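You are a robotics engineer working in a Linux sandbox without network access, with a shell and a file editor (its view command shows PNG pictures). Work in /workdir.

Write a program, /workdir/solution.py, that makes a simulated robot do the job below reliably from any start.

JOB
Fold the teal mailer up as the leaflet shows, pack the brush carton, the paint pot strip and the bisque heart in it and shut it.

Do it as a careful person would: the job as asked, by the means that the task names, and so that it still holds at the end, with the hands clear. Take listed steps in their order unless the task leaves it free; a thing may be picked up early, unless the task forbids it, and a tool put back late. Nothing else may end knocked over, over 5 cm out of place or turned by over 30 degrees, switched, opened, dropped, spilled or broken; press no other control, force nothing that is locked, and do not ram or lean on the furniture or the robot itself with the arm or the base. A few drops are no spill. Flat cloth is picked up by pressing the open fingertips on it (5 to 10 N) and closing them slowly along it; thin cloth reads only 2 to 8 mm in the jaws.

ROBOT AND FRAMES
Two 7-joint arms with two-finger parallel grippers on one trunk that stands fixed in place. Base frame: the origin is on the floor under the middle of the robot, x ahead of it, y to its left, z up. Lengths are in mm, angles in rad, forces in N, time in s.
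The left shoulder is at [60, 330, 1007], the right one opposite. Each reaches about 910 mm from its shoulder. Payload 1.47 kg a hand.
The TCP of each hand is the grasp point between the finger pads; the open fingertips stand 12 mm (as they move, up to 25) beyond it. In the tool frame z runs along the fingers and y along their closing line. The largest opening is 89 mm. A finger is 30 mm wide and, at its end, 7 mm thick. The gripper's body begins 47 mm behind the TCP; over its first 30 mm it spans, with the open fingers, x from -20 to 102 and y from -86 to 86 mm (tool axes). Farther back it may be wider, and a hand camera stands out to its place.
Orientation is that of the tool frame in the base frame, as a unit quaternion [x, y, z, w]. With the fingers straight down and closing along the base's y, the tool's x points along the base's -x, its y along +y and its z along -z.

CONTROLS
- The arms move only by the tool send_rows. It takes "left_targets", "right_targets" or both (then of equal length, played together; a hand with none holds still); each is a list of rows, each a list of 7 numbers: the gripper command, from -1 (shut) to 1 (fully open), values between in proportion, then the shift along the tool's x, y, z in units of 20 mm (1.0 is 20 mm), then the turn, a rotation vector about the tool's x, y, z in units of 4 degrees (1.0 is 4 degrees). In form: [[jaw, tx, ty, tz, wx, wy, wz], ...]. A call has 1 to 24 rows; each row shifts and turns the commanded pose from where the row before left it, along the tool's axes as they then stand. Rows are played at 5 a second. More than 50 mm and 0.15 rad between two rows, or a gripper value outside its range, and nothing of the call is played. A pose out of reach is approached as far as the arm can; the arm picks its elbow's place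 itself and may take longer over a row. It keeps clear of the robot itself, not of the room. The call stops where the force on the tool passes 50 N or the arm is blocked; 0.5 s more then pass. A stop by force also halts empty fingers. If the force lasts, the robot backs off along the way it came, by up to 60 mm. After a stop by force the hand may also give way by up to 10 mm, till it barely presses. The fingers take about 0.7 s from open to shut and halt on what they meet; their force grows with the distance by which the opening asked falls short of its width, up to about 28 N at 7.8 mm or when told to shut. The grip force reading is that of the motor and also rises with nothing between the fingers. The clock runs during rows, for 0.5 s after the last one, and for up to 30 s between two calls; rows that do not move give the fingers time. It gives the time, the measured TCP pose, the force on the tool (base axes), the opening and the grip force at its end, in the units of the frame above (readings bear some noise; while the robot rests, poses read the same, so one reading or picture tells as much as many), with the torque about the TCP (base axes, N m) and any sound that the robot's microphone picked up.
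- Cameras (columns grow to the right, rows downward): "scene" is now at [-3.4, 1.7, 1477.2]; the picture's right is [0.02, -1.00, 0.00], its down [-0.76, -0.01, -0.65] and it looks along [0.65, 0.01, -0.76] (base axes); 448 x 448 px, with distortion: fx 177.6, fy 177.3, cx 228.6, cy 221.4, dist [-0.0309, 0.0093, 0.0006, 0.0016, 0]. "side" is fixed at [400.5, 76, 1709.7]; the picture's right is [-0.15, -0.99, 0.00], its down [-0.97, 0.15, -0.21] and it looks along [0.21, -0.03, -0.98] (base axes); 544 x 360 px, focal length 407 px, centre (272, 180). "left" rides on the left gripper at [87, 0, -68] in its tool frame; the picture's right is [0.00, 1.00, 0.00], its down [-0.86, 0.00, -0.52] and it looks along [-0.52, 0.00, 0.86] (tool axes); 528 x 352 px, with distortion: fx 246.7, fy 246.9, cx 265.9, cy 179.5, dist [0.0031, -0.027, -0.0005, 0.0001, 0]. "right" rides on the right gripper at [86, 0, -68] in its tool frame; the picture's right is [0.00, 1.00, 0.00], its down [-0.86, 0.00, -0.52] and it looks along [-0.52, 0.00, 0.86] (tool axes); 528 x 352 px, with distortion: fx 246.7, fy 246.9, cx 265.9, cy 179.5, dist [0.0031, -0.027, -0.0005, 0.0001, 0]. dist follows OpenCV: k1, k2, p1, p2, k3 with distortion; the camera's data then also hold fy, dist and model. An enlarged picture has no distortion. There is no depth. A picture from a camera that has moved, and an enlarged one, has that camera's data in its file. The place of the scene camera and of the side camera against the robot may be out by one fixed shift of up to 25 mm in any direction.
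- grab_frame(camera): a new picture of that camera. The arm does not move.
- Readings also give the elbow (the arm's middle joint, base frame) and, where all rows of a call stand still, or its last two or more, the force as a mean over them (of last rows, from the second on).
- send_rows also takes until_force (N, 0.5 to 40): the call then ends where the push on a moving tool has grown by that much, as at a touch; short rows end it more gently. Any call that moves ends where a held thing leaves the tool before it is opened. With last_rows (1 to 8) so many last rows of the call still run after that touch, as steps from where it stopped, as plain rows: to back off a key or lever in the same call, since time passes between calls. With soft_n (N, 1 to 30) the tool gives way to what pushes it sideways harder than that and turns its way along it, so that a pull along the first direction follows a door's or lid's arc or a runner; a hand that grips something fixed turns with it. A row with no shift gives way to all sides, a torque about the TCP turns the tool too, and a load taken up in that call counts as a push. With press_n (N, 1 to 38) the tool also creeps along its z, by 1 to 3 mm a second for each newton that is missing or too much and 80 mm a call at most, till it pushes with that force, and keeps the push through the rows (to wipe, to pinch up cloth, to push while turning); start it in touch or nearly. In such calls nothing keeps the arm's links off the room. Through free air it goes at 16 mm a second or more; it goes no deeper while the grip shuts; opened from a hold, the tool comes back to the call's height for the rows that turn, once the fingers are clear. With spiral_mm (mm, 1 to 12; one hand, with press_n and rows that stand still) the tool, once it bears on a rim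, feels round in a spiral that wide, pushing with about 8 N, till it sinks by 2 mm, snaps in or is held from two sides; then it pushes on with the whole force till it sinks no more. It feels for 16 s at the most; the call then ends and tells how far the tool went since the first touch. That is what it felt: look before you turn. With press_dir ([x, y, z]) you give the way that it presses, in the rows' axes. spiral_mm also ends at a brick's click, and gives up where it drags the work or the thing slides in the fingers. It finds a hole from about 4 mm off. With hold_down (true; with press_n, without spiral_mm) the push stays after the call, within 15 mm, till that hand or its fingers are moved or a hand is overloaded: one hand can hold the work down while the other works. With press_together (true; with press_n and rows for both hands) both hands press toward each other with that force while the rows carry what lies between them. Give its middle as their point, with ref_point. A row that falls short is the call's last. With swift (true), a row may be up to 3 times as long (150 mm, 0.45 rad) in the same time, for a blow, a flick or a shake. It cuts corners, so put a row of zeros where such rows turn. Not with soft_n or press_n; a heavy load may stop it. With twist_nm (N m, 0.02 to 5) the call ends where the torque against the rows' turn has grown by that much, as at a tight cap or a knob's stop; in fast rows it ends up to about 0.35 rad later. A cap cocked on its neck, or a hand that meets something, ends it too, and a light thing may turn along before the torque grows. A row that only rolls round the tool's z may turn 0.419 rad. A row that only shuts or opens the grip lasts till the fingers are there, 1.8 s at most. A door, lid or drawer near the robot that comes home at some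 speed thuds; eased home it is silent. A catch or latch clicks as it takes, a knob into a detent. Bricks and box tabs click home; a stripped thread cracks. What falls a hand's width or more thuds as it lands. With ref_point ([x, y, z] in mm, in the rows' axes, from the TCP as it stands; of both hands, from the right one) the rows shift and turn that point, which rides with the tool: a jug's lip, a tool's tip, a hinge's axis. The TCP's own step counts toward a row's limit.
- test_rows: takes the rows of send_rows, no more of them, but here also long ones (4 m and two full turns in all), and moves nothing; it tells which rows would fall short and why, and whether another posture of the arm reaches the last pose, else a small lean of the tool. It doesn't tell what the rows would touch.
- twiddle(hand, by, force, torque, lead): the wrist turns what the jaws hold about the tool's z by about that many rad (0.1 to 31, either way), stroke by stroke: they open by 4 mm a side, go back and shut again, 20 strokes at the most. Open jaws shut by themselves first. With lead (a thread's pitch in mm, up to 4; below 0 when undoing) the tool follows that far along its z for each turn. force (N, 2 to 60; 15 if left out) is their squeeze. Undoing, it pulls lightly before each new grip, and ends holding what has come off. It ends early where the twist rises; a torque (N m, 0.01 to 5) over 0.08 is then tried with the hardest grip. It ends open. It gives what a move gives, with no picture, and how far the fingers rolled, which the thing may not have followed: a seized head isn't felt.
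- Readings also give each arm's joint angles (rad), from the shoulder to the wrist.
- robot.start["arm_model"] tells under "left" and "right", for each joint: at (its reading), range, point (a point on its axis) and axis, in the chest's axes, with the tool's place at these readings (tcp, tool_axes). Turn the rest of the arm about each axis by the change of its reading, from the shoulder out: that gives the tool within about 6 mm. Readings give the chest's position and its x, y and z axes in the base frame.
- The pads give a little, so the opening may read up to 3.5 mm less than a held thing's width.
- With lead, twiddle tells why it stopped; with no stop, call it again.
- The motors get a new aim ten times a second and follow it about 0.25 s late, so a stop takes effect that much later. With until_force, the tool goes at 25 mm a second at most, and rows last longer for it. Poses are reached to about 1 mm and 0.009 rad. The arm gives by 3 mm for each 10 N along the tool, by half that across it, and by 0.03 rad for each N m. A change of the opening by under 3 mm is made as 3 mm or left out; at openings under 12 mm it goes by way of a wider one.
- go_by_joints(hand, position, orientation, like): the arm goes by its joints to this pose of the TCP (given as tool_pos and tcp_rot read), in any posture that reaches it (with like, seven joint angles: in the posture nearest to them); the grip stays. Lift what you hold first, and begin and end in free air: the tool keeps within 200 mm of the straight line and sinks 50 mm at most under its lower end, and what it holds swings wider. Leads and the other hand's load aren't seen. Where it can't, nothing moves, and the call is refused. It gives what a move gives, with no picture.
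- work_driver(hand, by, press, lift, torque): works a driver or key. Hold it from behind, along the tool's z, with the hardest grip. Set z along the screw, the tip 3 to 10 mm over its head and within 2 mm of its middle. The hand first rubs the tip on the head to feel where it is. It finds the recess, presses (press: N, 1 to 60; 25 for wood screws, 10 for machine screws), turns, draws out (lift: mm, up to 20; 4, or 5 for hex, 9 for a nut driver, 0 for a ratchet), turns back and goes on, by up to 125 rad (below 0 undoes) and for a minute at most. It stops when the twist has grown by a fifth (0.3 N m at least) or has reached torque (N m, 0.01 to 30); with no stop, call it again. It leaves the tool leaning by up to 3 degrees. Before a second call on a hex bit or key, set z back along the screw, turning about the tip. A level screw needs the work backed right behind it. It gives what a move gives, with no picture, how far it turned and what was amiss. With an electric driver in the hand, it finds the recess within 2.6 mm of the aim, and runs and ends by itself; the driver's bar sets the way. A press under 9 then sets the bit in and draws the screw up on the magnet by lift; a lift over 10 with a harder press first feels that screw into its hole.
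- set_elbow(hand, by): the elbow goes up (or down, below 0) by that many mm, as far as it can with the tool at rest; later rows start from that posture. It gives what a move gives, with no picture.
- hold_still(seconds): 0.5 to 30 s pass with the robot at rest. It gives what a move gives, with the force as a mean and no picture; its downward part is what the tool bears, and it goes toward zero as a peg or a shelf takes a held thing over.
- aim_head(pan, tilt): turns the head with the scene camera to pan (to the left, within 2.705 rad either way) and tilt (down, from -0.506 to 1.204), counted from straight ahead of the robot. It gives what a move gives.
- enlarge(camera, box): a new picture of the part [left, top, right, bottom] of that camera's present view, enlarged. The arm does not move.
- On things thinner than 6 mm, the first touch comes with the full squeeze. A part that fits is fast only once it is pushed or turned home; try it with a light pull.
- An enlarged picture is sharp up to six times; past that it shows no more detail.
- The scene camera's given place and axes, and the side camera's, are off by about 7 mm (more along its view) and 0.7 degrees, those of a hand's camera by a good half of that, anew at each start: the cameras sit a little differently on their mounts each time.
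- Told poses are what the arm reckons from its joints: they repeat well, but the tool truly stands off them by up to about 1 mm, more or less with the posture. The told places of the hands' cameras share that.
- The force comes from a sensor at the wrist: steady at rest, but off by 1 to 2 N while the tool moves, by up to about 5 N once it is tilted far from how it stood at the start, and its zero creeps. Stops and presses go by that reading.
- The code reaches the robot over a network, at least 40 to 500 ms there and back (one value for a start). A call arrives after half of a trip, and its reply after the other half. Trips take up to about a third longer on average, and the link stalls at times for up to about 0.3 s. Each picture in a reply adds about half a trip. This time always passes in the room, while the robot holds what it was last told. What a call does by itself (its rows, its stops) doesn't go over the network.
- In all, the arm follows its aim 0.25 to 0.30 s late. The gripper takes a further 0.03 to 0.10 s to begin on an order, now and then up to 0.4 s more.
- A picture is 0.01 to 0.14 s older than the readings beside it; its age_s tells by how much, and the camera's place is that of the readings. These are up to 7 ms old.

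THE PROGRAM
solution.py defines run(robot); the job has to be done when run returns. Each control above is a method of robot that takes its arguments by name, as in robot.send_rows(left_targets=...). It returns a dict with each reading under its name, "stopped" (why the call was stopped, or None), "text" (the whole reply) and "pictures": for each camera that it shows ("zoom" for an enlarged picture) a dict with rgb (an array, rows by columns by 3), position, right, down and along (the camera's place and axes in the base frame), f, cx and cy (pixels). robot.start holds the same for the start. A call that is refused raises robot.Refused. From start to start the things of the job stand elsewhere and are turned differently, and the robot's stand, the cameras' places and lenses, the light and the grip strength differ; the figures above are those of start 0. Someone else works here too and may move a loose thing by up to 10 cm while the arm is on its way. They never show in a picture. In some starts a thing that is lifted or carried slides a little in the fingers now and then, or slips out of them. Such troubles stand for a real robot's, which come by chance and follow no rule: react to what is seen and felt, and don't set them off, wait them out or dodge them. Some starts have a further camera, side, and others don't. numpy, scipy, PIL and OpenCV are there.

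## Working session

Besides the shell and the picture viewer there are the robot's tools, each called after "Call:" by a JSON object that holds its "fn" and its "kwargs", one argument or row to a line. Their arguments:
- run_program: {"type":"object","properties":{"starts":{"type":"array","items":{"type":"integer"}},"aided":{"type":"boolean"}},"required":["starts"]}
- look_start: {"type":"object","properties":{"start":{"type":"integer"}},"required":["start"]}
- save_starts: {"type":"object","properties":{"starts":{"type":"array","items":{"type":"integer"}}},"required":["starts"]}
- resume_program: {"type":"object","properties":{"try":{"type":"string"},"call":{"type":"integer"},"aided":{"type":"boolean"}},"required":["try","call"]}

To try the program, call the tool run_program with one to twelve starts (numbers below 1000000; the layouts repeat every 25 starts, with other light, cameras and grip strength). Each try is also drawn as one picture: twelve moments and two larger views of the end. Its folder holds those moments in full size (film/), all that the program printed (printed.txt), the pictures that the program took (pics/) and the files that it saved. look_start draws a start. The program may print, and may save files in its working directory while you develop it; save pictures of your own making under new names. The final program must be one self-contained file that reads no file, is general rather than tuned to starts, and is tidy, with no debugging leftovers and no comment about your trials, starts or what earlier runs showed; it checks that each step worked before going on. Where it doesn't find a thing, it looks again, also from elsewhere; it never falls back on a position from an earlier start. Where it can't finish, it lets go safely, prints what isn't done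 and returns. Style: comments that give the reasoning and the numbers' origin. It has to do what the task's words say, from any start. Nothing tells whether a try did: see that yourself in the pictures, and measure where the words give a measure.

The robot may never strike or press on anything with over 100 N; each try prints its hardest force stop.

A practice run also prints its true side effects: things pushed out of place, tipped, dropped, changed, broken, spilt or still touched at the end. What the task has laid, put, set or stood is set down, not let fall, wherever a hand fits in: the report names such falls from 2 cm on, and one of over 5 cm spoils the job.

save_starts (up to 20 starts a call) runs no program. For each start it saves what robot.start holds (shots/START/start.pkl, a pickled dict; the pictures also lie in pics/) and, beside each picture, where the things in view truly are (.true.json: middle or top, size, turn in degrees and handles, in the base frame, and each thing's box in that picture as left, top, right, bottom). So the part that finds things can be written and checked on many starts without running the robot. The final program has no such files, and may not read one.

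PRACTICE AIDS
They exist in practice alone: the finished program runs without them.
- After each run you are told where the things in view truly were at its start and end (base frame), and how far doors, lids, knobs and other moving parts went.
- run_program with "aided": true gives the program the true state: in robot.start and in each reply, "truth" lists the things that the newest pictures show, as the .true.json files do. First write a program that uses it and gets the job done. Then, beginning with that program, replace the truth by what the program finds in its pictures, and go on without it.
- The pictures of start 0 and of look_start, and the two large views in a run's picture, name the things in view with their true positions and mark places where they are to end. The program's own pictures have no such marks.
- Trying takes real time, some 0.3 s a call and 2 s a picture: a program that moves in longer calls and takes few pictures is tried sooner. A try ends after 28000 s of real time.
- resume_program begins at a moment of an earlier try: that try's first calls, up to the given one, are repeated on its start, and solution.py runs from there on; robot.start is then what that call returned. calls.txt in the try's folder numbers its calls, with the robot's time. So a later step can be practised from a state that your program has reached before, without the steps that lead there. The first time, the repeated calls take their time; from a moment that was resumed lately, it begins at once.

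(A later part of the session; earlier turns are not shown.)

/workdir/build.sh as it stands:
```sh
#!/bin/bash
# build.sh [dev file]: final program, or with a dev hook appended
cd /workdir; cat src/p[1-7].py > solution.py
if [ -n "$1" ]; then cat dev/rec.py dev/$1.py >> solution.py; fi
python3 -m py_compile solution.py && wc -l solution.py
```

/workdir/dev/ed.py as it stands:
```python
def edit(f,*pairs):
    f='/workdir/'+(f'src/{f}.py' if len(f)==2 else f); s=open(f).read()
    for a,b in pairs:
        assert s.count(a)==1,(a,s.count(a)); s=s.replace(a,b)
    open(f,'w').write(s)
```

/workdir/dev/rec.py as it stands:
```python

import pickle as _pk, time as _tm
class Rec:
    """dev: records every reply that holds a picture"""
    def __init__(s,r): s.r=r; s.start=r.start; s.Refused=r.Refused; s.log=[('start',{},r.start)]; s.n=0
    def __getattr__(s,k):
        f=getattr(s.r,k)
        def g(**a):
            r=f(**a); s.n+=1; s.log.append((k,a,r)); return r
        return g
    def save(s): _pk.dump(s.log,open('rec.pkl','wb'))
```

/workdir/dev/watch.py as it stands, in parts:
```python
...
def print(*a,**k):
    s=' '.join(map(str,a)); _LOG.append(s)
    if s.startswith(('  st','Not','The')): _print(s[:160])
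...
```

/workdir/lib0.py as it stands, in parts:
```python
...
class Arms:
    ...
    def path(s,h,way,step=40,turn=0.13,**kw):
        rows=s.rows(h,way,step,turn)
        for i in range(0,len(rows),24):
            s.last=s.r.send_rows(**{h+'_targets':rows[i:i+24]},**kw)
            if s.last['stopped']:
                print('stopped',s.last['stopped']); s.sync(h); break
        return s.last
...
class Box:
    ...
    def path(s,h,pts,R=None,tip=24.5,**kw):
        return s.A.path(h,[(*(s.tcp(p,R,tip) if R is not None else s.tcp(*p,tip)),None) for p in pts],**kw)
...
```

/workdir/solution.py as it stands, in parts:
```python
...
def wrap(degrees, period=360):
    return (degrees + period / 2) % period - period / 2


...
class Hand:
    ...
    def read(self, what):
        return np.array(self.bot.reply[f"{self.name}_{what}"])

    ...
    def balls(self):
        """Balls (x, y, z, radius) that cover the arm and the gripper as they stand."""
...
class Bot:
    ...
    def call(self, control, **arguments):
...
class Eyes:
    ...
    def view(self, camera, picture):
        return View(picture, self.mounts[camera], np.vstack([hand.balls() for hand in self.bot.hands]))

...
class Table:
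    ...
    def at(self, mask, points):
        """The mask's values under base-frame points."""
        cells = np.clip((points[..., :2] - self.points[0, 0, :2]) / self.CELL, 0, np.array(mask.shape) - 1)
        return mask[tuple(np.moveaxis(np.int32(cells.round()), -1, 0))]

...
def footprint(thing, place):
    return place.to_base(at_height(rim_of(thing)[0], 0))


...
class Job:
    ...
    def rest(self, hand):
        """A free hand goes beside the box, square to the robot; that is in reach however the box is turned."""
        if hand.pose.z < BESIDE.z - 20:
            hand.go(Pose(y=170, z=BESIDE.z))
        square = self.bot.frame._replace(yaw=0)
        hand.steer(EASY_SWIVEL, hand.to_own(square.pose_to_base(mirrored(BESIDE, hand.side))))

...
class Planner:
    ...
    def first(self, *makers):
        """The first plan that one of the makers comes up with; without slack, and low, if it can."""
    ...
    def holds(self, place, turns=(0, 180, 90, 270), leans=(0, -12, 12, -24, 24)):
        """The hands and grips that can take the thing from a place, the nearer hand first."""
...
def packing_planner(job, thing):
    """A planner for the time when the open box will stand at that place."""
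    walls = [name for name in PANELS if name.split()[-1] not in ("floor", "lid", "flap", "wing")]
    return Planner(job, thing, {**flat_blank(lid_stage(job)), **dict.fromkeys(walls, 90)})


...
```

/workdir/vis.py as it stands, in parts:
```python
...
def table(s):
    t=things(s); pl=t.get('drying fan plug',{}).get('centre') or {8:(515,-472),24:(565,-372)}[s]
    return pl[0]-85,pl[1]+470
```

```bash
cd /workdir && python3 - <<'E'
import sys
sys.path.insert(0,'/workdir/dev'); from ed import edit
edit('p3',('''        box = np.clip([middle - half, middle + half], 0, self.overview.size).ravel()
        return self.view("scene", self.bot.call("enlarge", camera="scene", box=box.astype(int).tolist())["pictures"]["zoom"])
''','''        box = np.clip([middle - half, middle + half], 0, self.overview.size).astype(int).ravel().tolist()
        return self.view("scene", self.bot.call("enlarge", camera="scene", box=box)["pictures"]["zoom"])
'''))
edit('p6',('''        return (np.minimum(self.card.query(middles)[0], self.rest.query(middles)[0] + self.slack) - balls[:, 3]).min() - 4
''','''        gaps = np.minimum(self.card.query(middles)[0], self.rest.query(middles)[0] + self.slack)
        return (gaps - balls[:, 3]).min() - 4
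'''),
('''        hand = job.right if job.right.holds or wrap(job.box["yaw"]) > 0 else job.left  # the one whose wrist turns so far
''','''        # Of free hands, it is the one whose wrist turns so far.
        hand = job.right if job.right.holds or wrap(job.box["yaw"]) > 0 else job.left
'''),
('''        planner = packing_planner(job, thing)
        return not job.table.at(zone, footprint(thing, place)).any() and planner.first(lambda: any(planner.holds(place)))
''','''        if job.table.at(zone, footprint(thing, place)).any():
            return False
        planner = packing_planner(job, thing)
        return planner.first(lambda: any(planner.holds(place)))
'''))
E
awk 'length>120{print FILENAME":"FNR": "length}' src/p*.py
./build.sh
python3 - <<'E'
import ast,re,collections
src=open('/workdir/solution.py').read()
t=ast.parse(src)
defs=set()
for n in ast.walk(t):
    if isinstance(n,(ast.FunctionDef,ast.ClassDef)): defs.add(n.name)
    if isinstance(n,ast.Import): defs|={(a.asname or a.name) for a in n.names}
    if isinstance(n,ast.ImportFrom): defs|={(a.asname or a.name) for a in n.names}
    if isinstance(n,ast.Name) and isinstance(n.ctx,ast.Store): defs.add(n.id)
    if isinstance(n,ast.Attribute) and isinstance(n.ctx,ast.Store): defs.add(n.attr)
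loads=collections.Counter()
for n in ast.walk(t):
    if isinstance(n,ast.Name) and isinstance(n.ctx,ast.Load): loads[n.id]+=1
    if isinstance(n,ast.Attribute) and isinstance(n.ctx,ast.Load): loads[n.attr]+=1
print([d for d in defs if not loads[d]])
# per function unused locals/args
for f in ast.walk(t):
    if isinstance(f,ast.FunctionDef):
        st={n.id for n in ast.walk(f) if isinstance(n,ast.Name) and isinstance(n.ctx,ast.Store)}|{a.arg for a in f.args.args}
        ld={n.id for n in ast.walk(f) if isinstance(n,ast.Name) and isinstance(n.ctx,ast.Load)}
        u=st-ld-{'_','self'}
        if u: print(f.name,u)
E
```

```text
2043 solution.py
['run', '__init__', '_']
```

```bash
cd /workdir && ./build.sh watch
```

```text
2102 solution.py
```

Call:
{"fn": "run_program", "kwargs": {
  "starts": [54,64,65,67,53,72,68,50,69,56,60,57],
  "aided": true
}}

```text
start 54: the program ran to its end; ended at 597 s after 352 calls; force stops 0; side effects: pressed on socket post with the arm or base; picture: runs/058_start54/film.png
truly, at the start (base frame, mm): teal mailer middle [564.0, 56.0, 751.0], turned -118.0 degrees; brush carton middle [616.0, -172.0, 758.0], turned 162.0 degrees; teal mailer inside top [567.0, 54.0, 753.0], turned -118.0 degrees; paint pot strip middle [517.0, 312.0, 758.0], turned 26.0 degrees; bisque heart middle [733.0, -194.0, 758.0], turned -64.0 degrees; teal mailer right inner wall middle [482.0, -99.0, 751.0], turned to -0.0 degrees (shut 90.0, open 0.0); teal mailer right wall top middle [497.0, -71.0, 751.0], turned to -0.0 degrees (shut 90.0, open 0.0); teal mailer right outer wall middle [511.0, -43.0, 751.0], turned to -0.0 degrees (shut 90.0, open 0.0); drying fan plug middle [515.0, -372.0, 865.0], turned 0.0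 degrees; teal mailer right front ear middle [453.0, 2.0, 751.0], turned to -0.0 degrees (shut 90.0, open 0.0); teal mailer left front ear middle [546.0, 178.0, 751.0], turned to -0.0 degrees (shut 90.0, open 0.0); teal mailer right back ear middle [581.0, -66.0, 751.0], turned to 0.0 degrees (shut 90.0, open 0.0); teal mailer front wall middle [498.0, 90.0, 751.0], turned to 0.0 degrees (shut 90.0, open 0.0); teal mailer right lid wing middle [650.0, -94.0, 751.0], turned to 0.0 degrees (shut 90.0, open 0.0); teal mailer left outer wall middle [616.0, 155.0, 751.0], turned to -0.0 degrees (shut 90.0, open 0.0); teal mailer left wall top middle [631.0, 183.0, 751.0], turned to -0.0 degrees (shut 90.0, open 0.0)
truly, at the end (base frame, mm): teal mailer middle [572.0, 209.0, 751.0], turned -125.0 degrees; brush carton middle [616.0, -172.0, 758.0], turned 162.0 degrees; teal mailer inside top [576.0, 207.0, 753.0], turned -125.0 degrees; paint pot strip middle [797.0, 312.0, 758.0], turned -89.0 degrees; bisque heart middle [733.0, -194.0, 758.0], turned -64.0 degrees; teal mailer right lid wing middle [576.0, 94.0, 849.0], turned to 0.0 degrees (shut 90.0, open 0.0); teal mailer tuck flap middle [646.0, 157.0, 915.0], turned to -1.1 degrees (shut 90.0, open 0.0); teal mailer lid middle [630.0, 169.0, 849.0], turned to -4.7 degrees (shut 90.0, open 0.0); teal mailer right back ear middle [549.0, 111.0, 781.0], turned to 43.2 degrees (shut 90.0, open 0.0); teal mailer left front ear middle [593.0, 291.0, 781.0], turned to 94.9 degrees (shut 90.0, open 0.0); teal mailer left lid wing middle [683.0, 244.0, 849.0], turned to 1.1 degrees (shut 90.0, open 0.0); teal mailer right inner wall middle [471.0, 67.0, 752.0], turned to -0.0 degrees (shut 90.0, open 0.0); teal mailer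 right wall top middle [489.0, 92.0, 752.0], turned to -0.0 degrees (shut 90.0, open 0.0); teal mailer right front ear middle [502.0, 163.0, 781.0], turned to 93.7 degrees (shut 90.0, open 0.0); teal mailer right outer wall middle [508.0, 118.0, 752.0], turned to 0.1 degrees (shut 90.0, open 0.0); teal mailer left inner wall middle [674.0, 352.0, 752.0], turned to -0.0 degrees (shut 90.0, open 0.0)
truly, parts that move: teal mailer right inner wall turns from 90 (shut) to 0 (open) degrees: -0 at the start, -0 to -0 on the way, -0 at the end; teal mailer right wall top turns from 90 (shut) to 0 (open) degrees: -0 at the start, -0 to -0 on the way, -0 at the end; teal mailer right outer wall turns from 90 (shut) to 0 (open) degrees: -0 at the start, -0 to 0.4 on the way, 0.1 at the end; teal mailer right front ear turns from 90 (shut) to 0 (open) degrees: -0 at the start, -7.2 to 164.8 on the way, 93.7 at the end; teal mailer left front ear turns from 90 (shut) to 0 (open) degrees: -0 at the start, -7.2 to 169.5 on the way, 94.9 at the end; teal mailer right back ear turns from 90 (shut) to 0 (open) degrees: 0 at the start, -27.9 to 82 on the way, 43.2 at the end; teal mailer front wall turns from 90 (shut) to 0 (open) degrees: 0 at the start, -2.2 to 138.2 on the way, 81 at the end; teal mailer right lid wing turns from 90 (shut) to 0 (open) degrees: 0 at the start, 0 to 0.1 on the way, 0 at the end
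  starting over, as stopped in row 7 (right hand): the arm was blocked (forearm on something outside); the commanded pose is now the measured one
  starting over, as stopped in row 7 (right hand): the arm was blocked (forearm on something outside); the commanded pose is now the measured one
  starting over, as stopped in row 8 (right hand): the arm was blocked (forearm on something outside); the commanded pose is now the measured one
  starting over, as stopped in row 8 (right hand): the arm was blocked (forearm on something outside); the commanded pose is now the measured one
Not done: fold the right back ear in; roll the right wall over; roll the left wall over; pack the brush carton; pack the paint pot strip; pack the bisque heart;

start 64: the program ran to its end; ended at 1051 s after 557 calls; force stops 0; side effects: none; picture: runs/058_start64/film.png
truly, at the start (base frame, mm): teal mailer middle [601.0, 33.0, 751.0], turned -65.0 degrees; brush carton middle [701.0, -282.0, 758.0], turned -93.0 degrees; teal mailer inside top [605.0, 35.0, 753.0], turned -65.0 degrees; paint pot strip middle [633.0, 297.0, 758.0], turned 5.0 degrees; bisque heart middle [573.0, -199.0, 758.0], turned 149.0 degrees; teal mailer left inner wall middle [529.0, 192.0, 751.0], turned to -0.0 degrees (shut 90.0, open 0.0); teal mailer left wall top middle [541.0, 164.0, 751.0], turned to -0.0 degrees (shut 90.0, open 0.0); teal mailer left outer wall middle [555.0, 135.0, 751.0], turned to -0.0 degrees (shut 90.0, open 0.0); teal mailer left front ear middle [494.0, 93.0, 751.0], turned to -0.0 degrees (shut 90.0, open 0.0); teal mailer left back ear middle [626.0, 154.0, 751.0], turned to 0.0 degrees (shut 90.0, open 0.0); teal mailer right front ear middle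 [577.0, -87.0, 751.0], turned to -0.0 degrees (shut 90.0, open 0.0); teal mailer front wall middle [534.0, 2.0, 751.0], turned to 0.0 degrees (shut 90.0, open 0.0); drying fan plug middle [515.0, -422.0, 865.0], turned 0.0 degrees; teal mailer left lid wing middle [696.0, 178.0, 751.0], turned to 0.0 degrees (shut 90.0, open 0.0); teal mailer back wall middle [669.0, 64.0, 751.0], turned to -0.0 degrees (shut 90.0, open 0.0); teal mailer right outer wall middle [648.0, -69.0, 751.0], turned to -0.0 degrees (shut 90.0, open 0.0)
truly, at the end (base frame, mm): teal mailer middle [569.0, 162.0, 751.0], turned -124.0 degrees; brush carton middle [701.0, -282.0, 758.0], turned -93.0 degrees; teal mailer inside top [572.0, 160.0, 753.0], turned -124.0 degrees; paint pot strip middle [796.0, 287.0, 758.0], turned -89.0 degrees; bisque heart middle [573.0, -199.0, 758.0], turned 149.0 degrees; teal mailer right lid wing middle [574.0, 48.0, 850.0], turned to 0.0 degrees (shut 90.0, open 0.0); teal mailer tuck flap middle [640.0, 115.0, 916.0], turned to -0.8 degrees (shut 90.0, open 0.0); teal mailer right wall top middle [524.0, 96.0, 809.0], turned to 76.2 degrees (shut 90.0, open 0.0); teal mailer lid middle [625.0, 124.0, 850.0], turned to -3.2 degrees (shut 90.0, open 0.0); teal mailer right back ear middle [551.0, 78.0, 782.0], turned to 89.3 degrees (shut 90.0, open 0.0); teal mailer left lid wing middle [676.0, 201.0, 850.0], turned to 0.8 degrees (shut 90.0, open 0.0); teal mailer left front ear middle [591.0, 242.0, 778.0], turned to 94.6 degrees (shut 90.0, open 0.0); teal mailer right outer wall middle [522.0, 93.0, 780.0], turned to 89.6 degrees (shut 90.0, open 0.0); teal mailer right inner wall middle [526.0, 99.0, 782.0], turned to 102.9 degrees (shut 90.0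, open 0.0); teal mailer right front ear middle [503.0, 110.0, 778.0], turned to 89.4 degrees (shut 90.0, open 0.0); teal mailer left inner wall middle [666.0, 308.0, 753.0], turned to -0.0 degrees (shut 90.0, open 0.0)
truly, parts that move: teal mailer left inner wall turns from 90 (shut) to 0 (open) degrees: -0 at the start, -0 to -0 on the way, -0 at the end; teal mailer left wall top turns from 90 (shut) to 0 (open) degrees: -0 at the start, -0 to 1.8 on the way, 0.8 at the end; teal mailer left outer wall turns from 90 (shut) to 0 (open) degrees: -0 at the start, -1 to 13.9 on the way, 0.5 at the end; teal mailer left front ear turns from 90 (shut) to 0 (open) degrees: -0 at the start, -5.7 to 165.4 on the way, 94.6 at the end; teal mailer left back ear turns from 90 (shut) to 0 (open) degrees: 0 at the start, -23.2 to 172 on the way, 95.9 at the end; teal mailer right front ear turns from 90 (shut) to 0 (open) degrees: -0 at the start, -5.7 to 167.1 on the way, 89.4 at the end; teal mailer front wall turns from 90 (shut) to 0 (open) degrees: 0 at the start, -2.2 to 137.5 on the way, 89.9 at the end; teal mailer left lid wing turns from 90 (shut) to 0 (open) degrees: 0 at the start, 0 to 6.4 on the way, 0.8 at the end
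  starting over, as the brush carton is nowhere to be seen
  starting over, as stopped in row 4 (right hand): the arm was blocked (forearm on something outside); the commanded pose is now the measured one
  starting over, as stopped in row 4 (right hand): the arm was blocked (forearm on something outside); the commanded pose is now the measured one
Not done: roll the right wall over; roll the left wall over; pack the brush carton; pack the paint pot strip; pack the bisque heart; fold the left wing in; fold

start 65: the program ran to its end; ended at 638 s after 334 calls; force stops 0; side effects: none; picture: runs/058_start65/film.png
truly, at the start (base frame, mm): teal mailer middle [605.0, 111.0, 751.0], turned -78.0 degrees; brush carton middle [594.0, -202.0, 758.0], turned -14.0 degrees; teal mailer inside top [609.0, 111.0, 753.0], turned -78.0 degrees; paint pot strip middle [501.0, 338.0, 758.0], turned -97.0 degrees; bisque heart middle [772.0, -183.0, 758.0], turned -36.0 degrees; drying fan plug middle [515.0, -372.0, 865.0], turned 0.0 degrees; teal mailer left front ear middle [513.0, 192.0, 751.0], turned to -0.0 degrees (shut 90.0, open 0.0); teal mailer right front ear middle [555.0, -2.0, 751.0], turned to -0.0 degrees (shut 90.0, open 0.0); teal mailer left inner wall middle [568.0, 281.0, 751.0], turned to -0.0 degrees (shut 90.0, open 0.0); teal mailer left wall top middle [574.0, 251.0, 751.0], turned to -0.0 degrees (shut 90.0, open 0.0); teal mailer left outer wall middle [581.0, 220.0, 751.0], turned to -0.0 degrees (shut 90.0, open 0.0); teal mailer front wall middle [533.0, 95.0, 751.0], turned to 0.0 degrees (shut 90.0, open 0.0); teal mailer right inner wall middle [642.0, -60.0, 751.0], turned to -0.0 degrees (shut 90.0, open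 0.0); teal mailer right wall top middle [635.0, -30.0, 751.0], turned to -0.0 degrees (shut 90.0, open 0.0); teal mailer right outer wall middle [628.0, 1.0, 751.0], turned to -0.0 degrees (shut 90.0, open 0.0); teal mailer left back ear middle [654.0, 223.0, 751.0], turned to 0.0 degrees (shut 90.0, open 0.0)
truly, at the end (base frame, mm): teal mailer middle [573.0, 214.0, 751.0], turned -125.0 degrees; brush carton middle [594.0, -202.0, 758.0], turned -14.0 degrees; teal mailer inside top [576.0, 212.0, 753.0], turned -125.0 degrees; paint pot strip middle [796.0, 337.0, 758.0], turned -90.0 degrees; bisque heart middle [772.0, -183.0, 758.0], turned -36.0 degrees; teal mailer right lid wing middle [573.0, 100.0, 850.0], turned to 0.0 degrees (shut 90.0, open 0.0); teal mailer tuck flap middle [641.0, 166.0, 917.0], turned to -1.0 degrees (shut 90.0, open 0.0); teal mailer lid middle [627.0, 176.0, 850.0], turned to -3.9 degrees (shut 90.0, open 0.0); teal mailer right back ear middle [549.0, 115.0, 780.0], turned to 41.0 degrees (shut 90.0, open 0.0); teal mailer left front ear middle [593.0, 295.0, 781.0], turned to 94.9 degrees (shut 90.0, open 0.0); teal mailer left lid wing middle [680.0, 251.0, 850.0], turned to 1.1 degrees (shut 90.0, open 0.0); teal mailer right inner wall middle [472.0, 71.0, 752.0], turned to 0.0 degrees (shut 90.0, open 0.0); teal mailer right wall top middle [490.0, 97.0, 752.0], turned to 0.2 degrees (shut 90.0, open 0.0); teal mailer right front ear middle [503.0, 167.0, 781.0], turned to 93.3 degrees (shut 90.0, open 0.0); teal mailer right outer wall middle [508.0, 123.0, 752.0], turned to 0.0 degrees (shut 90.0, open 0.0); teal mailer left inner wall middle [674.0, 357.0, 752.0], turned to -0.0 degrees (shut 90.0, open 0.0)
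truly, parts that move: teal mailer left front ear turns from 90 (shut) to 0 (open) degrees: -0 at the start, -5.9 to 168 on the way, 94.9 at the end; teal mailer right front ear turns from 90 (shut) to 0 (open) degrees: -0 at the start, -5.9 to 165.9 on the way, 93.3 at the end; teal mailer left inner wall turns from 90 (shut) to 0 (open) degrees: -0 at the start, -0 to -0 on the way, -0 at the end; teal mailer left wall top turns from 90 (shut) to 0 (open) degrees: -0 at the start, -0 to 1 on the way, 0.8 at the end; teal mailer left outer wall turns from 90 (shut) to 0 (open) degrees: -0 at the start, -0.1 to 0.1 on the way, 0 at the end; teal mailer front wall turns from 90 (shut) to 0 (open) degrees: 0 at the start, -2.1 to 137.6 on the way, 80.8 at the end; teal mailer right inner wall turns from 90 (shut) to 0 (open) degrees: -0 at the start, -0 to -0 on the way, 0 at the end; teal mailer right wall top turns from 90 (shut) to 0 (open) degrees: -0 at the start, -0 to 0.3 on the way, 0.2 at the end
  starting over, as stopped in row 5 (right hand): the arm was blocked; the commanded pose is now the measured one
  starting over, as stopped in row 2 (right hand): the arm was blocked (forearm on something outside); the commanded pose is now the measured one
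  starting over, as stopped in row 7 (right hand): the arm was blocked (forearm on something outside); the commanded pose is now the measured one
  starting over, as stopped in row 2 (right hand): the arm was blocked; the commanded pose is now the measured one
Not done: fold the right back ear in; roll the right wall over; roll the left wall over; pack the brush carton; pack the paint pot strip; pack the bisque heart;

start 67: the program ran to its end; ended at 579 s after 336 calls; force stops 0; side effects: none; picture: runs/058_start67/film.png
truly, at the start (base frame, mm): teal mailer middle [537.0, 80.0, 751.0], turned -122.0 degrees; brush carton middle [701.0, -199.0, 758.0], turned 163.0 degrees; teal mailer inside top [541.0, 78.0, 753.0], turned -122.0 degrees; paint pot strip middle [534.0, 282.0, 758.0], turned 57.0 degrees; bisque heart middle [501.0, -205.0, 758.0], turned -78.0 degrees; teal mailer front wall middle [475.0, 120.0, 751.0], turned to 0.0 degrees (shut 90.0, open 0.0); teal mailer left front ear middle [530.0, 203.0, 751.0], turned to -0.0 degrees (shut 90.0, open 0.0); teal mailer right front ear middle [423.0, 35.0, 751.0], turned to -0.0 degrees (shut 90.0, open 0.0); teal mailer right inner wall middle [444.0, -68.0, 751.0], turned to -0.0 degrees (shut 90.0, open 0.0); teal mailer left outer wall middle [597.0, 175.0, 751.0], turned to -0.0 degrees (shut 90.0, open 0.0); teal mailer right wall top middle [460.0, -41.0, 751.0], turned to -0.0 degrees (shut 90.0, open 0.0); teal mailer right outer wall middle [477.0, -14.0, 751.0], turned to -0.0 degrees (shut 90.0, open 0.0); teal mailer left wall top middle [615.0, 201.0, 751.0], turned to -0.0 degrees (shut 90.0, open 0.0); teal mailer back wall middle [600.0, 40.0, 751.0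], turned to -0.0 degrees (shut 90.0, open 0.0); teal mailer right back ear middle [545.0, -43.0, 751.0], turned to 0.0 degrees (shut 90.0, open 0.0); teal mailer left inner wall middle [631.0, 228.0, 751.0], turned to -0.0 degrees (shut 90.0, open 0.0)
truly, at the end (base frame, mm): teal mailer middle [572.0, 209.0, 751.0], turned -126.0 degrees; brush carton middle [701.0, -199.0, 758.0], turned 163.0 degrees; teal mailer inside top [576.0, 207.0, 753.0], turned -126.0 degrees; paint pot strip middle [796.0, 311.0, 758.0], turned 90.0 degrees; bisque heart middle [501.0, -205.0, 758.0], turned -78.0 degrees; teal mailer right lid wing middle [577.0, 92.0, 848.0], turned to -0.0 degrees (shut 90.0, open 0.0); teal mailer tuck flap middle [648.0, 155.0, 914.0], turned to -1.1 degrees (shut 90.0, open 0.0); teal mailer lid middle [631.0, 167.0, 849.0], turned to -2.9 degrees (shut 90.0, open 0.0); teal mailer right back ear middle [549.0, 111.0, 781.0], turned to 46.0 degrees (shut 90.0, open 0.0); teal mailer left front ear middle [593.0, 291.0, 781.0], turned to 95.3 degrees (shut 90.0, open 0.0); teal mailer left lid wing middle [685.0, 243.0, 848.0], turned to 1.1 degrees (shut 90.0, open 0.0); teal mailer right inner wall middle [471.0, 67.0, 752.0], turned to -0.0 degrees (shut 90.0, open 0.0); teal mailer right wall top middle [489.0, 92.0, 752.0], turned to -0.0 degrees (shut 90.0, open 0.0); teal mailer right front ear middle [501.0, 163.0, 781.0], turned to 91.4 degrees (shut 90.0, open 0.0); teal mailer right outer wall middle [507.0, 118.0, 752.0], turned to 0.1 degrees (shut 90.0, open 0.0); teal mailer left inner wall middle [674.0, 352.0, 752.0], turned to 0.0 degrees (shut 90.0, open 0.0)
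truly, parts that move: teal mailer front wall turns from 90 (shut) to 0 (open) degrees: 0 at the start, -2.5 to 137.3 on the way, 80.3 at the end; teal mailer left front ear turns from 90 (shut) to 0 (open) degrees: -0 at the start, -5.3 to 167.5 on the way, 95.3 at the end; teal mailer right front ear turns from 90 (shut) to 0 (open) degrees: -0 at the start, -5.3 to 162.6 on the way, 91.4 at the end; teal mailer right inner wall turns from 90 (shut) to 0 (open) degrees: -0 at the start, -0 to -0 on the way, -0 at the end; teal mailer left outer wall turns from 90 (shut) to 0 (open) degrees: -0 at the start, -0.4 to 0.3 on the way, 0 at the end; teal mailer right wall top turns from 90 (shut) to 0 (open) degrees: -0 at the start, -0 to -0 on the way, -0 at the end; teal mailer right outer wall turns from 90 (shut) to 0 (open) degrees: -0 at the start, -0 to 0.4 on the way, 0.1 at the end; teal mailer left wall top turns from 90 (shut) to 0 (open) degrees: -0 at the start, -0 to 1.2 on the way, 0.9 at the end
  starting over, as stopped in row 8 (right hand): the arm was blocked (forearm on something outside); the commanded pose is now the measured one
  starting over, as stopped in row 8 (right hand): the arm was blocked (forearm on something outside); the commanded pose is now the measured one
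  starting over, as stopped in row 8 (right hand): the arm was blocked (forearm on something outside); the commanded pose is now the measured one
  starting over, as stopped in row 8 (right hand): the arm was blocked (forearm on something outside); the commanded pose is now the measured one
Not done: fold the right back ear in; roll the right wall over; roll the left wall over; pack the brush carton; pack the paint pot strip; pack the bisque heart;

start 53: the program ran to its end; ended at 539 s after 354 calls; force stops 0; side effects: none; picture: runs/058_start53/film.png
truly, at the start (base frame, mm): teal mailer middle [505.0, 60.0, 751.0], turned -92.0 degrees; brush carton middle [744.0, -162.0, 758.0], turned -123.0 degrees; teal mailer inside top [509.0, 60.0, 753.0], turned -92.0 degrees; paint pot strip middle [551.0, 357.0, 758.0], turned 63.0 degrees; bisque heart middle [542.0, -198.0, 758.0], turned 140.0 degrees; teal mailer left front ear middle [436.0, 162.0, 751.0], turned to -0.0 degrees (shut 90.0, open 0.0); teal mailer left outer wall middle [509.0, 172.0, 751.0], turned to -0.0 degrees (shut 90.0, open 0.0); teal mailer left wall top middle [510.0, 204.0, 751.0], turned to -0.0 degrees (shut 90.0, open 0.0); drying fan plug middle [515.0, -322.0, 865.0], turned 0.0 degrees; teal mailer front wall middle [431.0, 63.0, 751.0], turned to -0.0 degrees (shut 90.0, open 0.0); teal mailer left inner wall middle [512.0, 235.0, 751.0], turned to -0.0 degrees (shut 90.0, open 0.0); teal mailer left back ear middle [581.0, 157.0, 751.0], turned to 0.0 degrees (shut 90.0, open 0.0); teal mailer right front ear middle [429.0, -36.0, 751.0], turned to -0.0 degrees (shut 90.0, open 0.0); teal mailer right inner wall middle [498.0, -115.0, 751.0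], turned to -0.0 degrees (shut 90.0, open 0.0); teal mailer back wall middle [579.0, 57.0, 751.0], turned to -0.0 degrees (shut 90.0, open 0.0); teal mailer right wall top middle [499.0, -84.0, 751.0], turned to -0.0 degrees (shut 90.0, open 0.0)
truly, at the end (base frame, mm): teal mailer middle [570.0, 259.0, 751.0], turned -125.0 degrees; brush carton middle [744.0, -162.0, 758.0], turned -123.0 degrees; teal mailer inside top [573.0, 257.0, 753.0], turned -125.0 degrees; paint pot strip middle [797.0, 361.0, 758.0], turned 90.0 degrees; bisque heart middle [542.0, -198.0, 758.0], turned 140.0 degrees; teal mailer right lid wing middle [574.0, 143.0, 849.0], turned to 0.0 degrees (shut 90.0, open 0.0); teal mailer tuck flap middle [644.0, 207.0, 915.0], turned to -1.1 degrees (shut 90.0, open 0.0); teal mailer lid middle [628.0, 218.0, 849.0], turned to -3.5 degrees (shut 90.0, open 0.0); teal mailer right back ear middle [557.0, 147.0, 777.0], turned to -9.5 degrees (shut 90.0, open 0.0); teal mailer left front ear middle [591.0, 341.0, 781.0], turned to 93.5 degrees (shut 90.0, open 0.0); teal mailer left lid wing middle [681.0, 294.0, 849.0], turned to 1.2 degrees (shut 90.0, open 0.0); teal mailer right inner wall middle [468.0, 117.0, 752.0], turned to -0.0 degrees (shut 90.0, open 0.0); teal mailer right wall top middle [486.0, 142.0, 752.0], turned to -0.0 degrees (shut 90.0, open 0.0); teal mailer right front ear middle [499.0, 213.0, 781.0], turned to 94.1 degrees (shut 90.0, open 0.0); teal mailer right outer wall middle [505.0, 168.0, 752.0], turned to 0.2 degrees (shut 90.0, open 0.0); teal mailer left inner wall middle [671.0, 402.0, 752.0], turned to 0.1 degrees (shut 90.0, open 0.0)
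truly, parts that move: teal mailer left front ear turns from 90 (shut) to 0 (open) degrees: -0 at the start, -6.2 to 167.2 on the way, 93.5 at the end; teal mailer left outer wall turns from 90 (shut) to 0 (open) degrees: -0 at the start, -2.2 to 0.2 on the way, 0 at the end; teal mailer left wall top turns from 90 (shut) to 0 (open) degrees: -0 at the start, -0 to 2.4 on the way, 1 at the end; teal mailer front wall turns from 90 (shut) to 0 (open) degrees: -0 at the start, -1.8 to 137.8 on the way, 80.5 at the end; teal mailer left inner wall turns from 90 (shut) to 0 (open) degrees: -0 at the start, -0 to 0.1 on the way, 0.1 at the end; teal mailer left back ear turns from 90 (shut) to 0 (open) degrees: 0 at the start, -23.1 to 172 on the way, 94.4 at the end; teal mailer right front ear turns from 90 (shut) to 0 (open) degrees: -0 at the start, -6.2 to 167.7 on the way, 94.1 at the end; teal mailer right inner wall turns from 90 (shut) to 0 (open) degrees: -0 at the start, -0 to -0 on the way, -0 at the end
  starting over, as stopped in row 5 (right hand): the arm was blocked (forearm on something outside); the commanded pose is now the measured one
  starting over, as stopped in row 5 (right hand): the arm was blocked (forearm on something outside); the commanded pose is now the measured one
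  starting over, as stopped in row 5 (right hand): the arm was blocked (forearm on something outside); the commanded pose is now the measured one
  starting over, as stopped in row 5 (right hand): the arm was blocked (forearm on something outside); the commanded pose is now the measured one
Not done: fold the right back ear in; roll the right wall over; roll the left wall over; pack the brush carton; pack the paint pot strip; pack the bisque heart;

start 72: the program ran to its end; ended at 614 s after 366 calls; force stops 0; side effects: none; picture: runs/058_start72/film.png
truly, at the start (base frame, mm): teal mailer middle [601.0, 207.0, 751.0], turned 156.0 degrees; brush carton middle [721.0, -85.0, 758.0], turned -24.0 degrees; teal mailer inside top [600.0, 203.0, 753.0], turned 156.0 degrees; paint pot strip middle [568.0, 405.0, 758.0], turned -124.0 degrees; bisque heart middle [538.0, -160.0, 758.0], turned 169.0 degrees; teal mailer tuck flap middle [514.0, 10.0, 751.0], turned to -0.0 degrees (shut 90.0, open 0.0); teal mailer right inner wall middle [441.0, 278.0, 751.0], turned to -0.0 degrees (shut 90.0, open 0.0); teal mailer right wall top middle [470.0, 265.0, 751.0], turned to -0.0 degrees (shut 90.0, open 0.0); drying fan plug middle [515.0, -322.0, 865.0], turned 0.0 degrees; teal mailer right front ear middle [540.0, 313.0, 751.0], turned to -0.0 degrees (shut 90.0, open 0.0); teal mailer right outer wall middle [499.0, 252.0, 751.0], turned to -0.0 degrees (shut 90.0, open 0.0); teal mailer lid middle [542.0, 73.0, 751.0], turned to -0.0 degrees (shut 90.0, open 0.0); teal mailer right lid wing middle [458.0, 111.0, 751.0], turned to 0.0 degrees (shut 90.0, open 0.0); teal mailer left lid wing middle [627.0, 36.0, 751.0], turned to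 0.0 degrees (shut 90.0, open 0.0); teal mailer right back ear middle [481.0, 181.0, 751.0], turned to 0.0 degrees (shut 90.0, open 0.0); teal mailer front wall middle [631.0, 274.0, 751.0], turned to 0.0 degrees (shut 90.0, open 0.0)
truly, at the end (base frame, mm): teal mailer middle [572.0, 260.0, 751.0], turned -126.0 degrees; brush carton middle [721.0, -85.0, 758.0], turned -24.0 degrees; teal mailer inside top [575.0, 257.0, 753.0], turned -126.0 degrees; paint pot strip middle [798.0, 384.0, 758.0], turned -1.0 degrees; bisque heart middle [538.0, -160.0, 758.0], turned 169.0 degrees; teal mailer right lid wing middle [576.0, 143.0, 849.0], turned to -0.0 degrees (shut 90.0, open 0.0); teal mailer tuck flap middle [646.0, 207.0, 915.0], turned to -1.1 degrees (shut 90.0, open 0.0); teal mailer lid middle [629.0, 219.0, 849.0], turned to -3.8 degrees (shut 90.0, open 0.0); teal mailer right back ear middle [559.0, 147.0, 777.0], turned to -11.3 degrees (shut 90.0, open 0.0); teal mailer left front ear middle [592.0, 342.0, 781.0], turned to 92.5 degrees (shut 90.0, open 0.0); teal mailer left lid wing middle [683.0, 294.0, 849.0], turned to 1.1 degrees (shut 90.0, open 0.0); teal mailer right inner wall middle [470.0, 117.0, 752.0], turned to -0.0 degrees (shut 90.0, open 0.0); teal mailer right wall top middle [488.0, 143.0, 752.0], turned to -0.0 degrees (shut 90.0, open 0.0); teal mailer right front ear middle [501.0, 214.0, 781.0], turned to 94.3 degrees (shut 90.0, open 0.0); teal mailer right outer wall middle [507.0, 169.0, 752.0], turned to 0.2 degrees (shut 90.0, open 0.0); teal mailer left inner wall middle [673.0, 402.0, 752.0], turned to 0.3 degrees (shut 90.0, open 0.0)
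truly, parts that move: teal mailer tuck flap turns from 90 (shut) to 0 (open) degrees: -0 at the start, -1.7 to 0.2 on the way, -1.1 at the end; teal mailer right inner wall turns from 90 (shut) to 0 (open) degrees: -0 at the start, -0 to -0 on the way, -0 at the end; teal mailer right wall top turns from 90 (shut) to 0 (open) degrees: -0 at the start, -0 to -0 on the way, -0 at the end; teal mailer right front ear turns from 90 (shut) to 0 (open) degrees: -0 at the start, -4.7 to 168.5 on the way, 94.3 at the end; teal mailer right outer wall turns from 90 (shut) to 0 (open) degrees: -0 at the start, -0 to 1 on the way, 0.2 at the end; teal mailer lid turns from 90 (shut) to 0 (open) degrees: -0 at the start, -16 to 8 on the way, -3.8 at the end; teal mailer right lid wing turns from 90 (shut) to 0 (open) degrees: 0 at the start, -0.1 to 0.2 on the way, -0 at the end; teal mailer left lid wing turns from 90 (shut) to 0 (open) degrees: 0 at the start, 0 to 6 on the way, 1.1 at the end
  starting over, as stopped in row 5 (right hand): the arm was blocked (forearm on something outside); the commanded pose is now the measured one
  starting over, as stopped in row 5 (right hand): the arm was blocked (forearm on something outside); the commanded pose is now the measured one
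  starting over, as stopped in row 5 (right hand): the arm was blocked (forearm on something outside); the commanded pose is now the measured one
  starting over, as stopped in row 5 (right hand): the arm was blocked; the commanded pose is now the measured one
Not done: fold the right back ear in; roll the right wall over; roll the left wall over; pack the brush carton; pack the paint pot strip; pack the bisque heart;

start 68: the program ran to its end; ended at 1071 s after 603 calls; force stops 0; side effects: none; picture: runs/058_start68/film.png
truly, at the start (base frame, mm): teal mailer middle [592.0, -118.0, 751.0], turned -110.0 degrees; brush carton middle [717.0, -356.0, 758.0], turned 10.0 degrees; teal mailer inside top [595.0, -119.0, 753.0], turned -110.0 degrees; paint pot strip middle [689.0, 220.0, 758.0], turned -102.0 degrees; bisque heart middle [622.0, -328.0, 758.0], turned -72.0 degrees; teal mailer left front ear middle [558.0, 0.0, 751.0], turned to -0.0 degrees (shut 90.0, open 0.0); drying fan plug middle [515.0, -522.0, 865.0], turned 0.0 degrees; teal mailer front wall middle [522.0, -93.0, 751.0], turned to 0.0 degrees (shut 90.0, open 0.0); teal mailer left outer wall middle [630.0, -13.0, 751.0], turned to -0.0 degrees (shut 90.0, open 0.0); teal mailer left wall top middle [641.0, 17.0, 751.0], turned to -0.0 degrees (shut 90.0, open 0.0); teal mailer left inner wall middle [651.0, 46.0, 751.0], turned to -0.0 degrees (shut 90.0, open 0.0); teal mailer right inner wall middle [532.0, -282.0, 751.0], turned to -0.0 degrees (shut 90.0, open 0.0); teal mailer right wall top middle [542.0, -253.0, 751.0], turned to -0.0 degrees (shut 90.0, open 0.0); teal mailer right outer wall middle [553.0, -223.0, 751.0], turned to -0.0 degrees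 (shut 90.0, open 0.0); teal mailer right front ear middle [489.0, -187.0, 751.0], turned to -0.0 degrees (shut 90.0, open 0.0); teal mailer left back ear middle [694.0, -49.0, 751.0], turned to 0.0 degrees (shut 90.0, open 0.0)
truly, at the end (base frame, mm): teal mailer middle [575.0, 93.0, 751.0], turned -91.0 degrees; brush carton middle [562.0, 92.0, 761.0], turned 88.0 degrees; teal mailer inside top [579.0, 93.0, 753.0], turned -91.0 degrees; paint pot strip middle [599.0, 90.0, 761.0], turned 89.0 degrees; bisque heart middle [582.0, 92.0, 777.0], turned 179.0 degrees; teal mailer left wall top middle [576.0, 173.0, 809.0], turned to 89.4 degrees (shut 90.0, open 0.0); teal mailer right wall top middle [573.0, 13.0, 808.0], turned to 92.1 degrees (shut 90.0, open 0.0); teal mailer left outer wall middle [576.0, 176.0, 780.0], turned to 89.5 degrees (shut 90.0, open 0.0); teal mailer right outer wall middle [573.0, 9.0, 780.0], turned to 89.5 degrees (shut 90.0, open 0.0); teal mailer left front ear middle [550.0, 173.0, 779.0], turned to 89.4 degrees (shut 90.0, open 0.0); teal mailer left inner wall middle [576.0, 169.0, 781.0], turned to 89.9 degrees (shut 90.0, open 0.0); teal mailer right front ear middle [547.0, 13.0, 779.0], turned to 89.4 degrees (shut 90.0, open 0.0); teal mailer left lid wing middle [577.0, 164.0, 786.0], turned to 92.5 degrees (shut 90.0, open 0.0); teal mailer right inner wall middle [574.0, 16.0, 781.0], turned to 87.2 degrees (shut 90.0, open 0.0); teal mailer right lid wing middle [575.0, 20.0, 786.0], turned to 89.1 degrees (shut 90.0, open 0.0); teal mailer left back ear middle [601.0, 173.0, 778.0], turned to 89.4 degrees (shut 90.0, open 0.0)
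truly, parts that move: teal mailer left front ear turns from 90 (shut) to 0 (open) degrees: -0 at the start, -6.4 to 168.6 on the way, 89.4 at the end; teal mailer front wall turns from 90 (shut) to 0 (open) degrees: 0 at the start, -1.6 to 137.9 on the way, 89.3 at the end; teal mailer left outer wall turns from 90 (shut) to 0 (open) degrees: -0 at the start, -1.7 to 90.6 on the way, 89.5 at the end; teal mailer left wall top turns from 90 (shut) to 0 (open) degrees: -0 at the start, -0 to 99.2 on the way, 89.4 at the end; teal mailer left inner wall turns from 90 (shut) to 0 (open) degrees: -0 at the start, -0 to 108.7 on the way, 89.9 at the end; teal mailer right inner wall turns from 90 (shut) to 0 (open) degrees: -0 at the start, -0 to 110 on the way, 87.2 at the end; teal mailer right wall top turns from 90 (shut) to 0 (open) degrees: -0 at the start, -0 to 92.1 on the way, 92.1 at the end; teal mailer right outer wall turns from 90 (shut) to 0 (open) degrees: -0 at the start, -0 to 90.6 on the way, 89.5 at the end
  starting over, as stopped in row 1 (right hand): the held thing left the tool; the commanded pose is now the measured one
The mailer is folded, packed and shut.

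start 50: the program ran to its end; ended at 1047 s after 573 calls; force stops 0; side effects: none; picture: runs/058_start50/film.png
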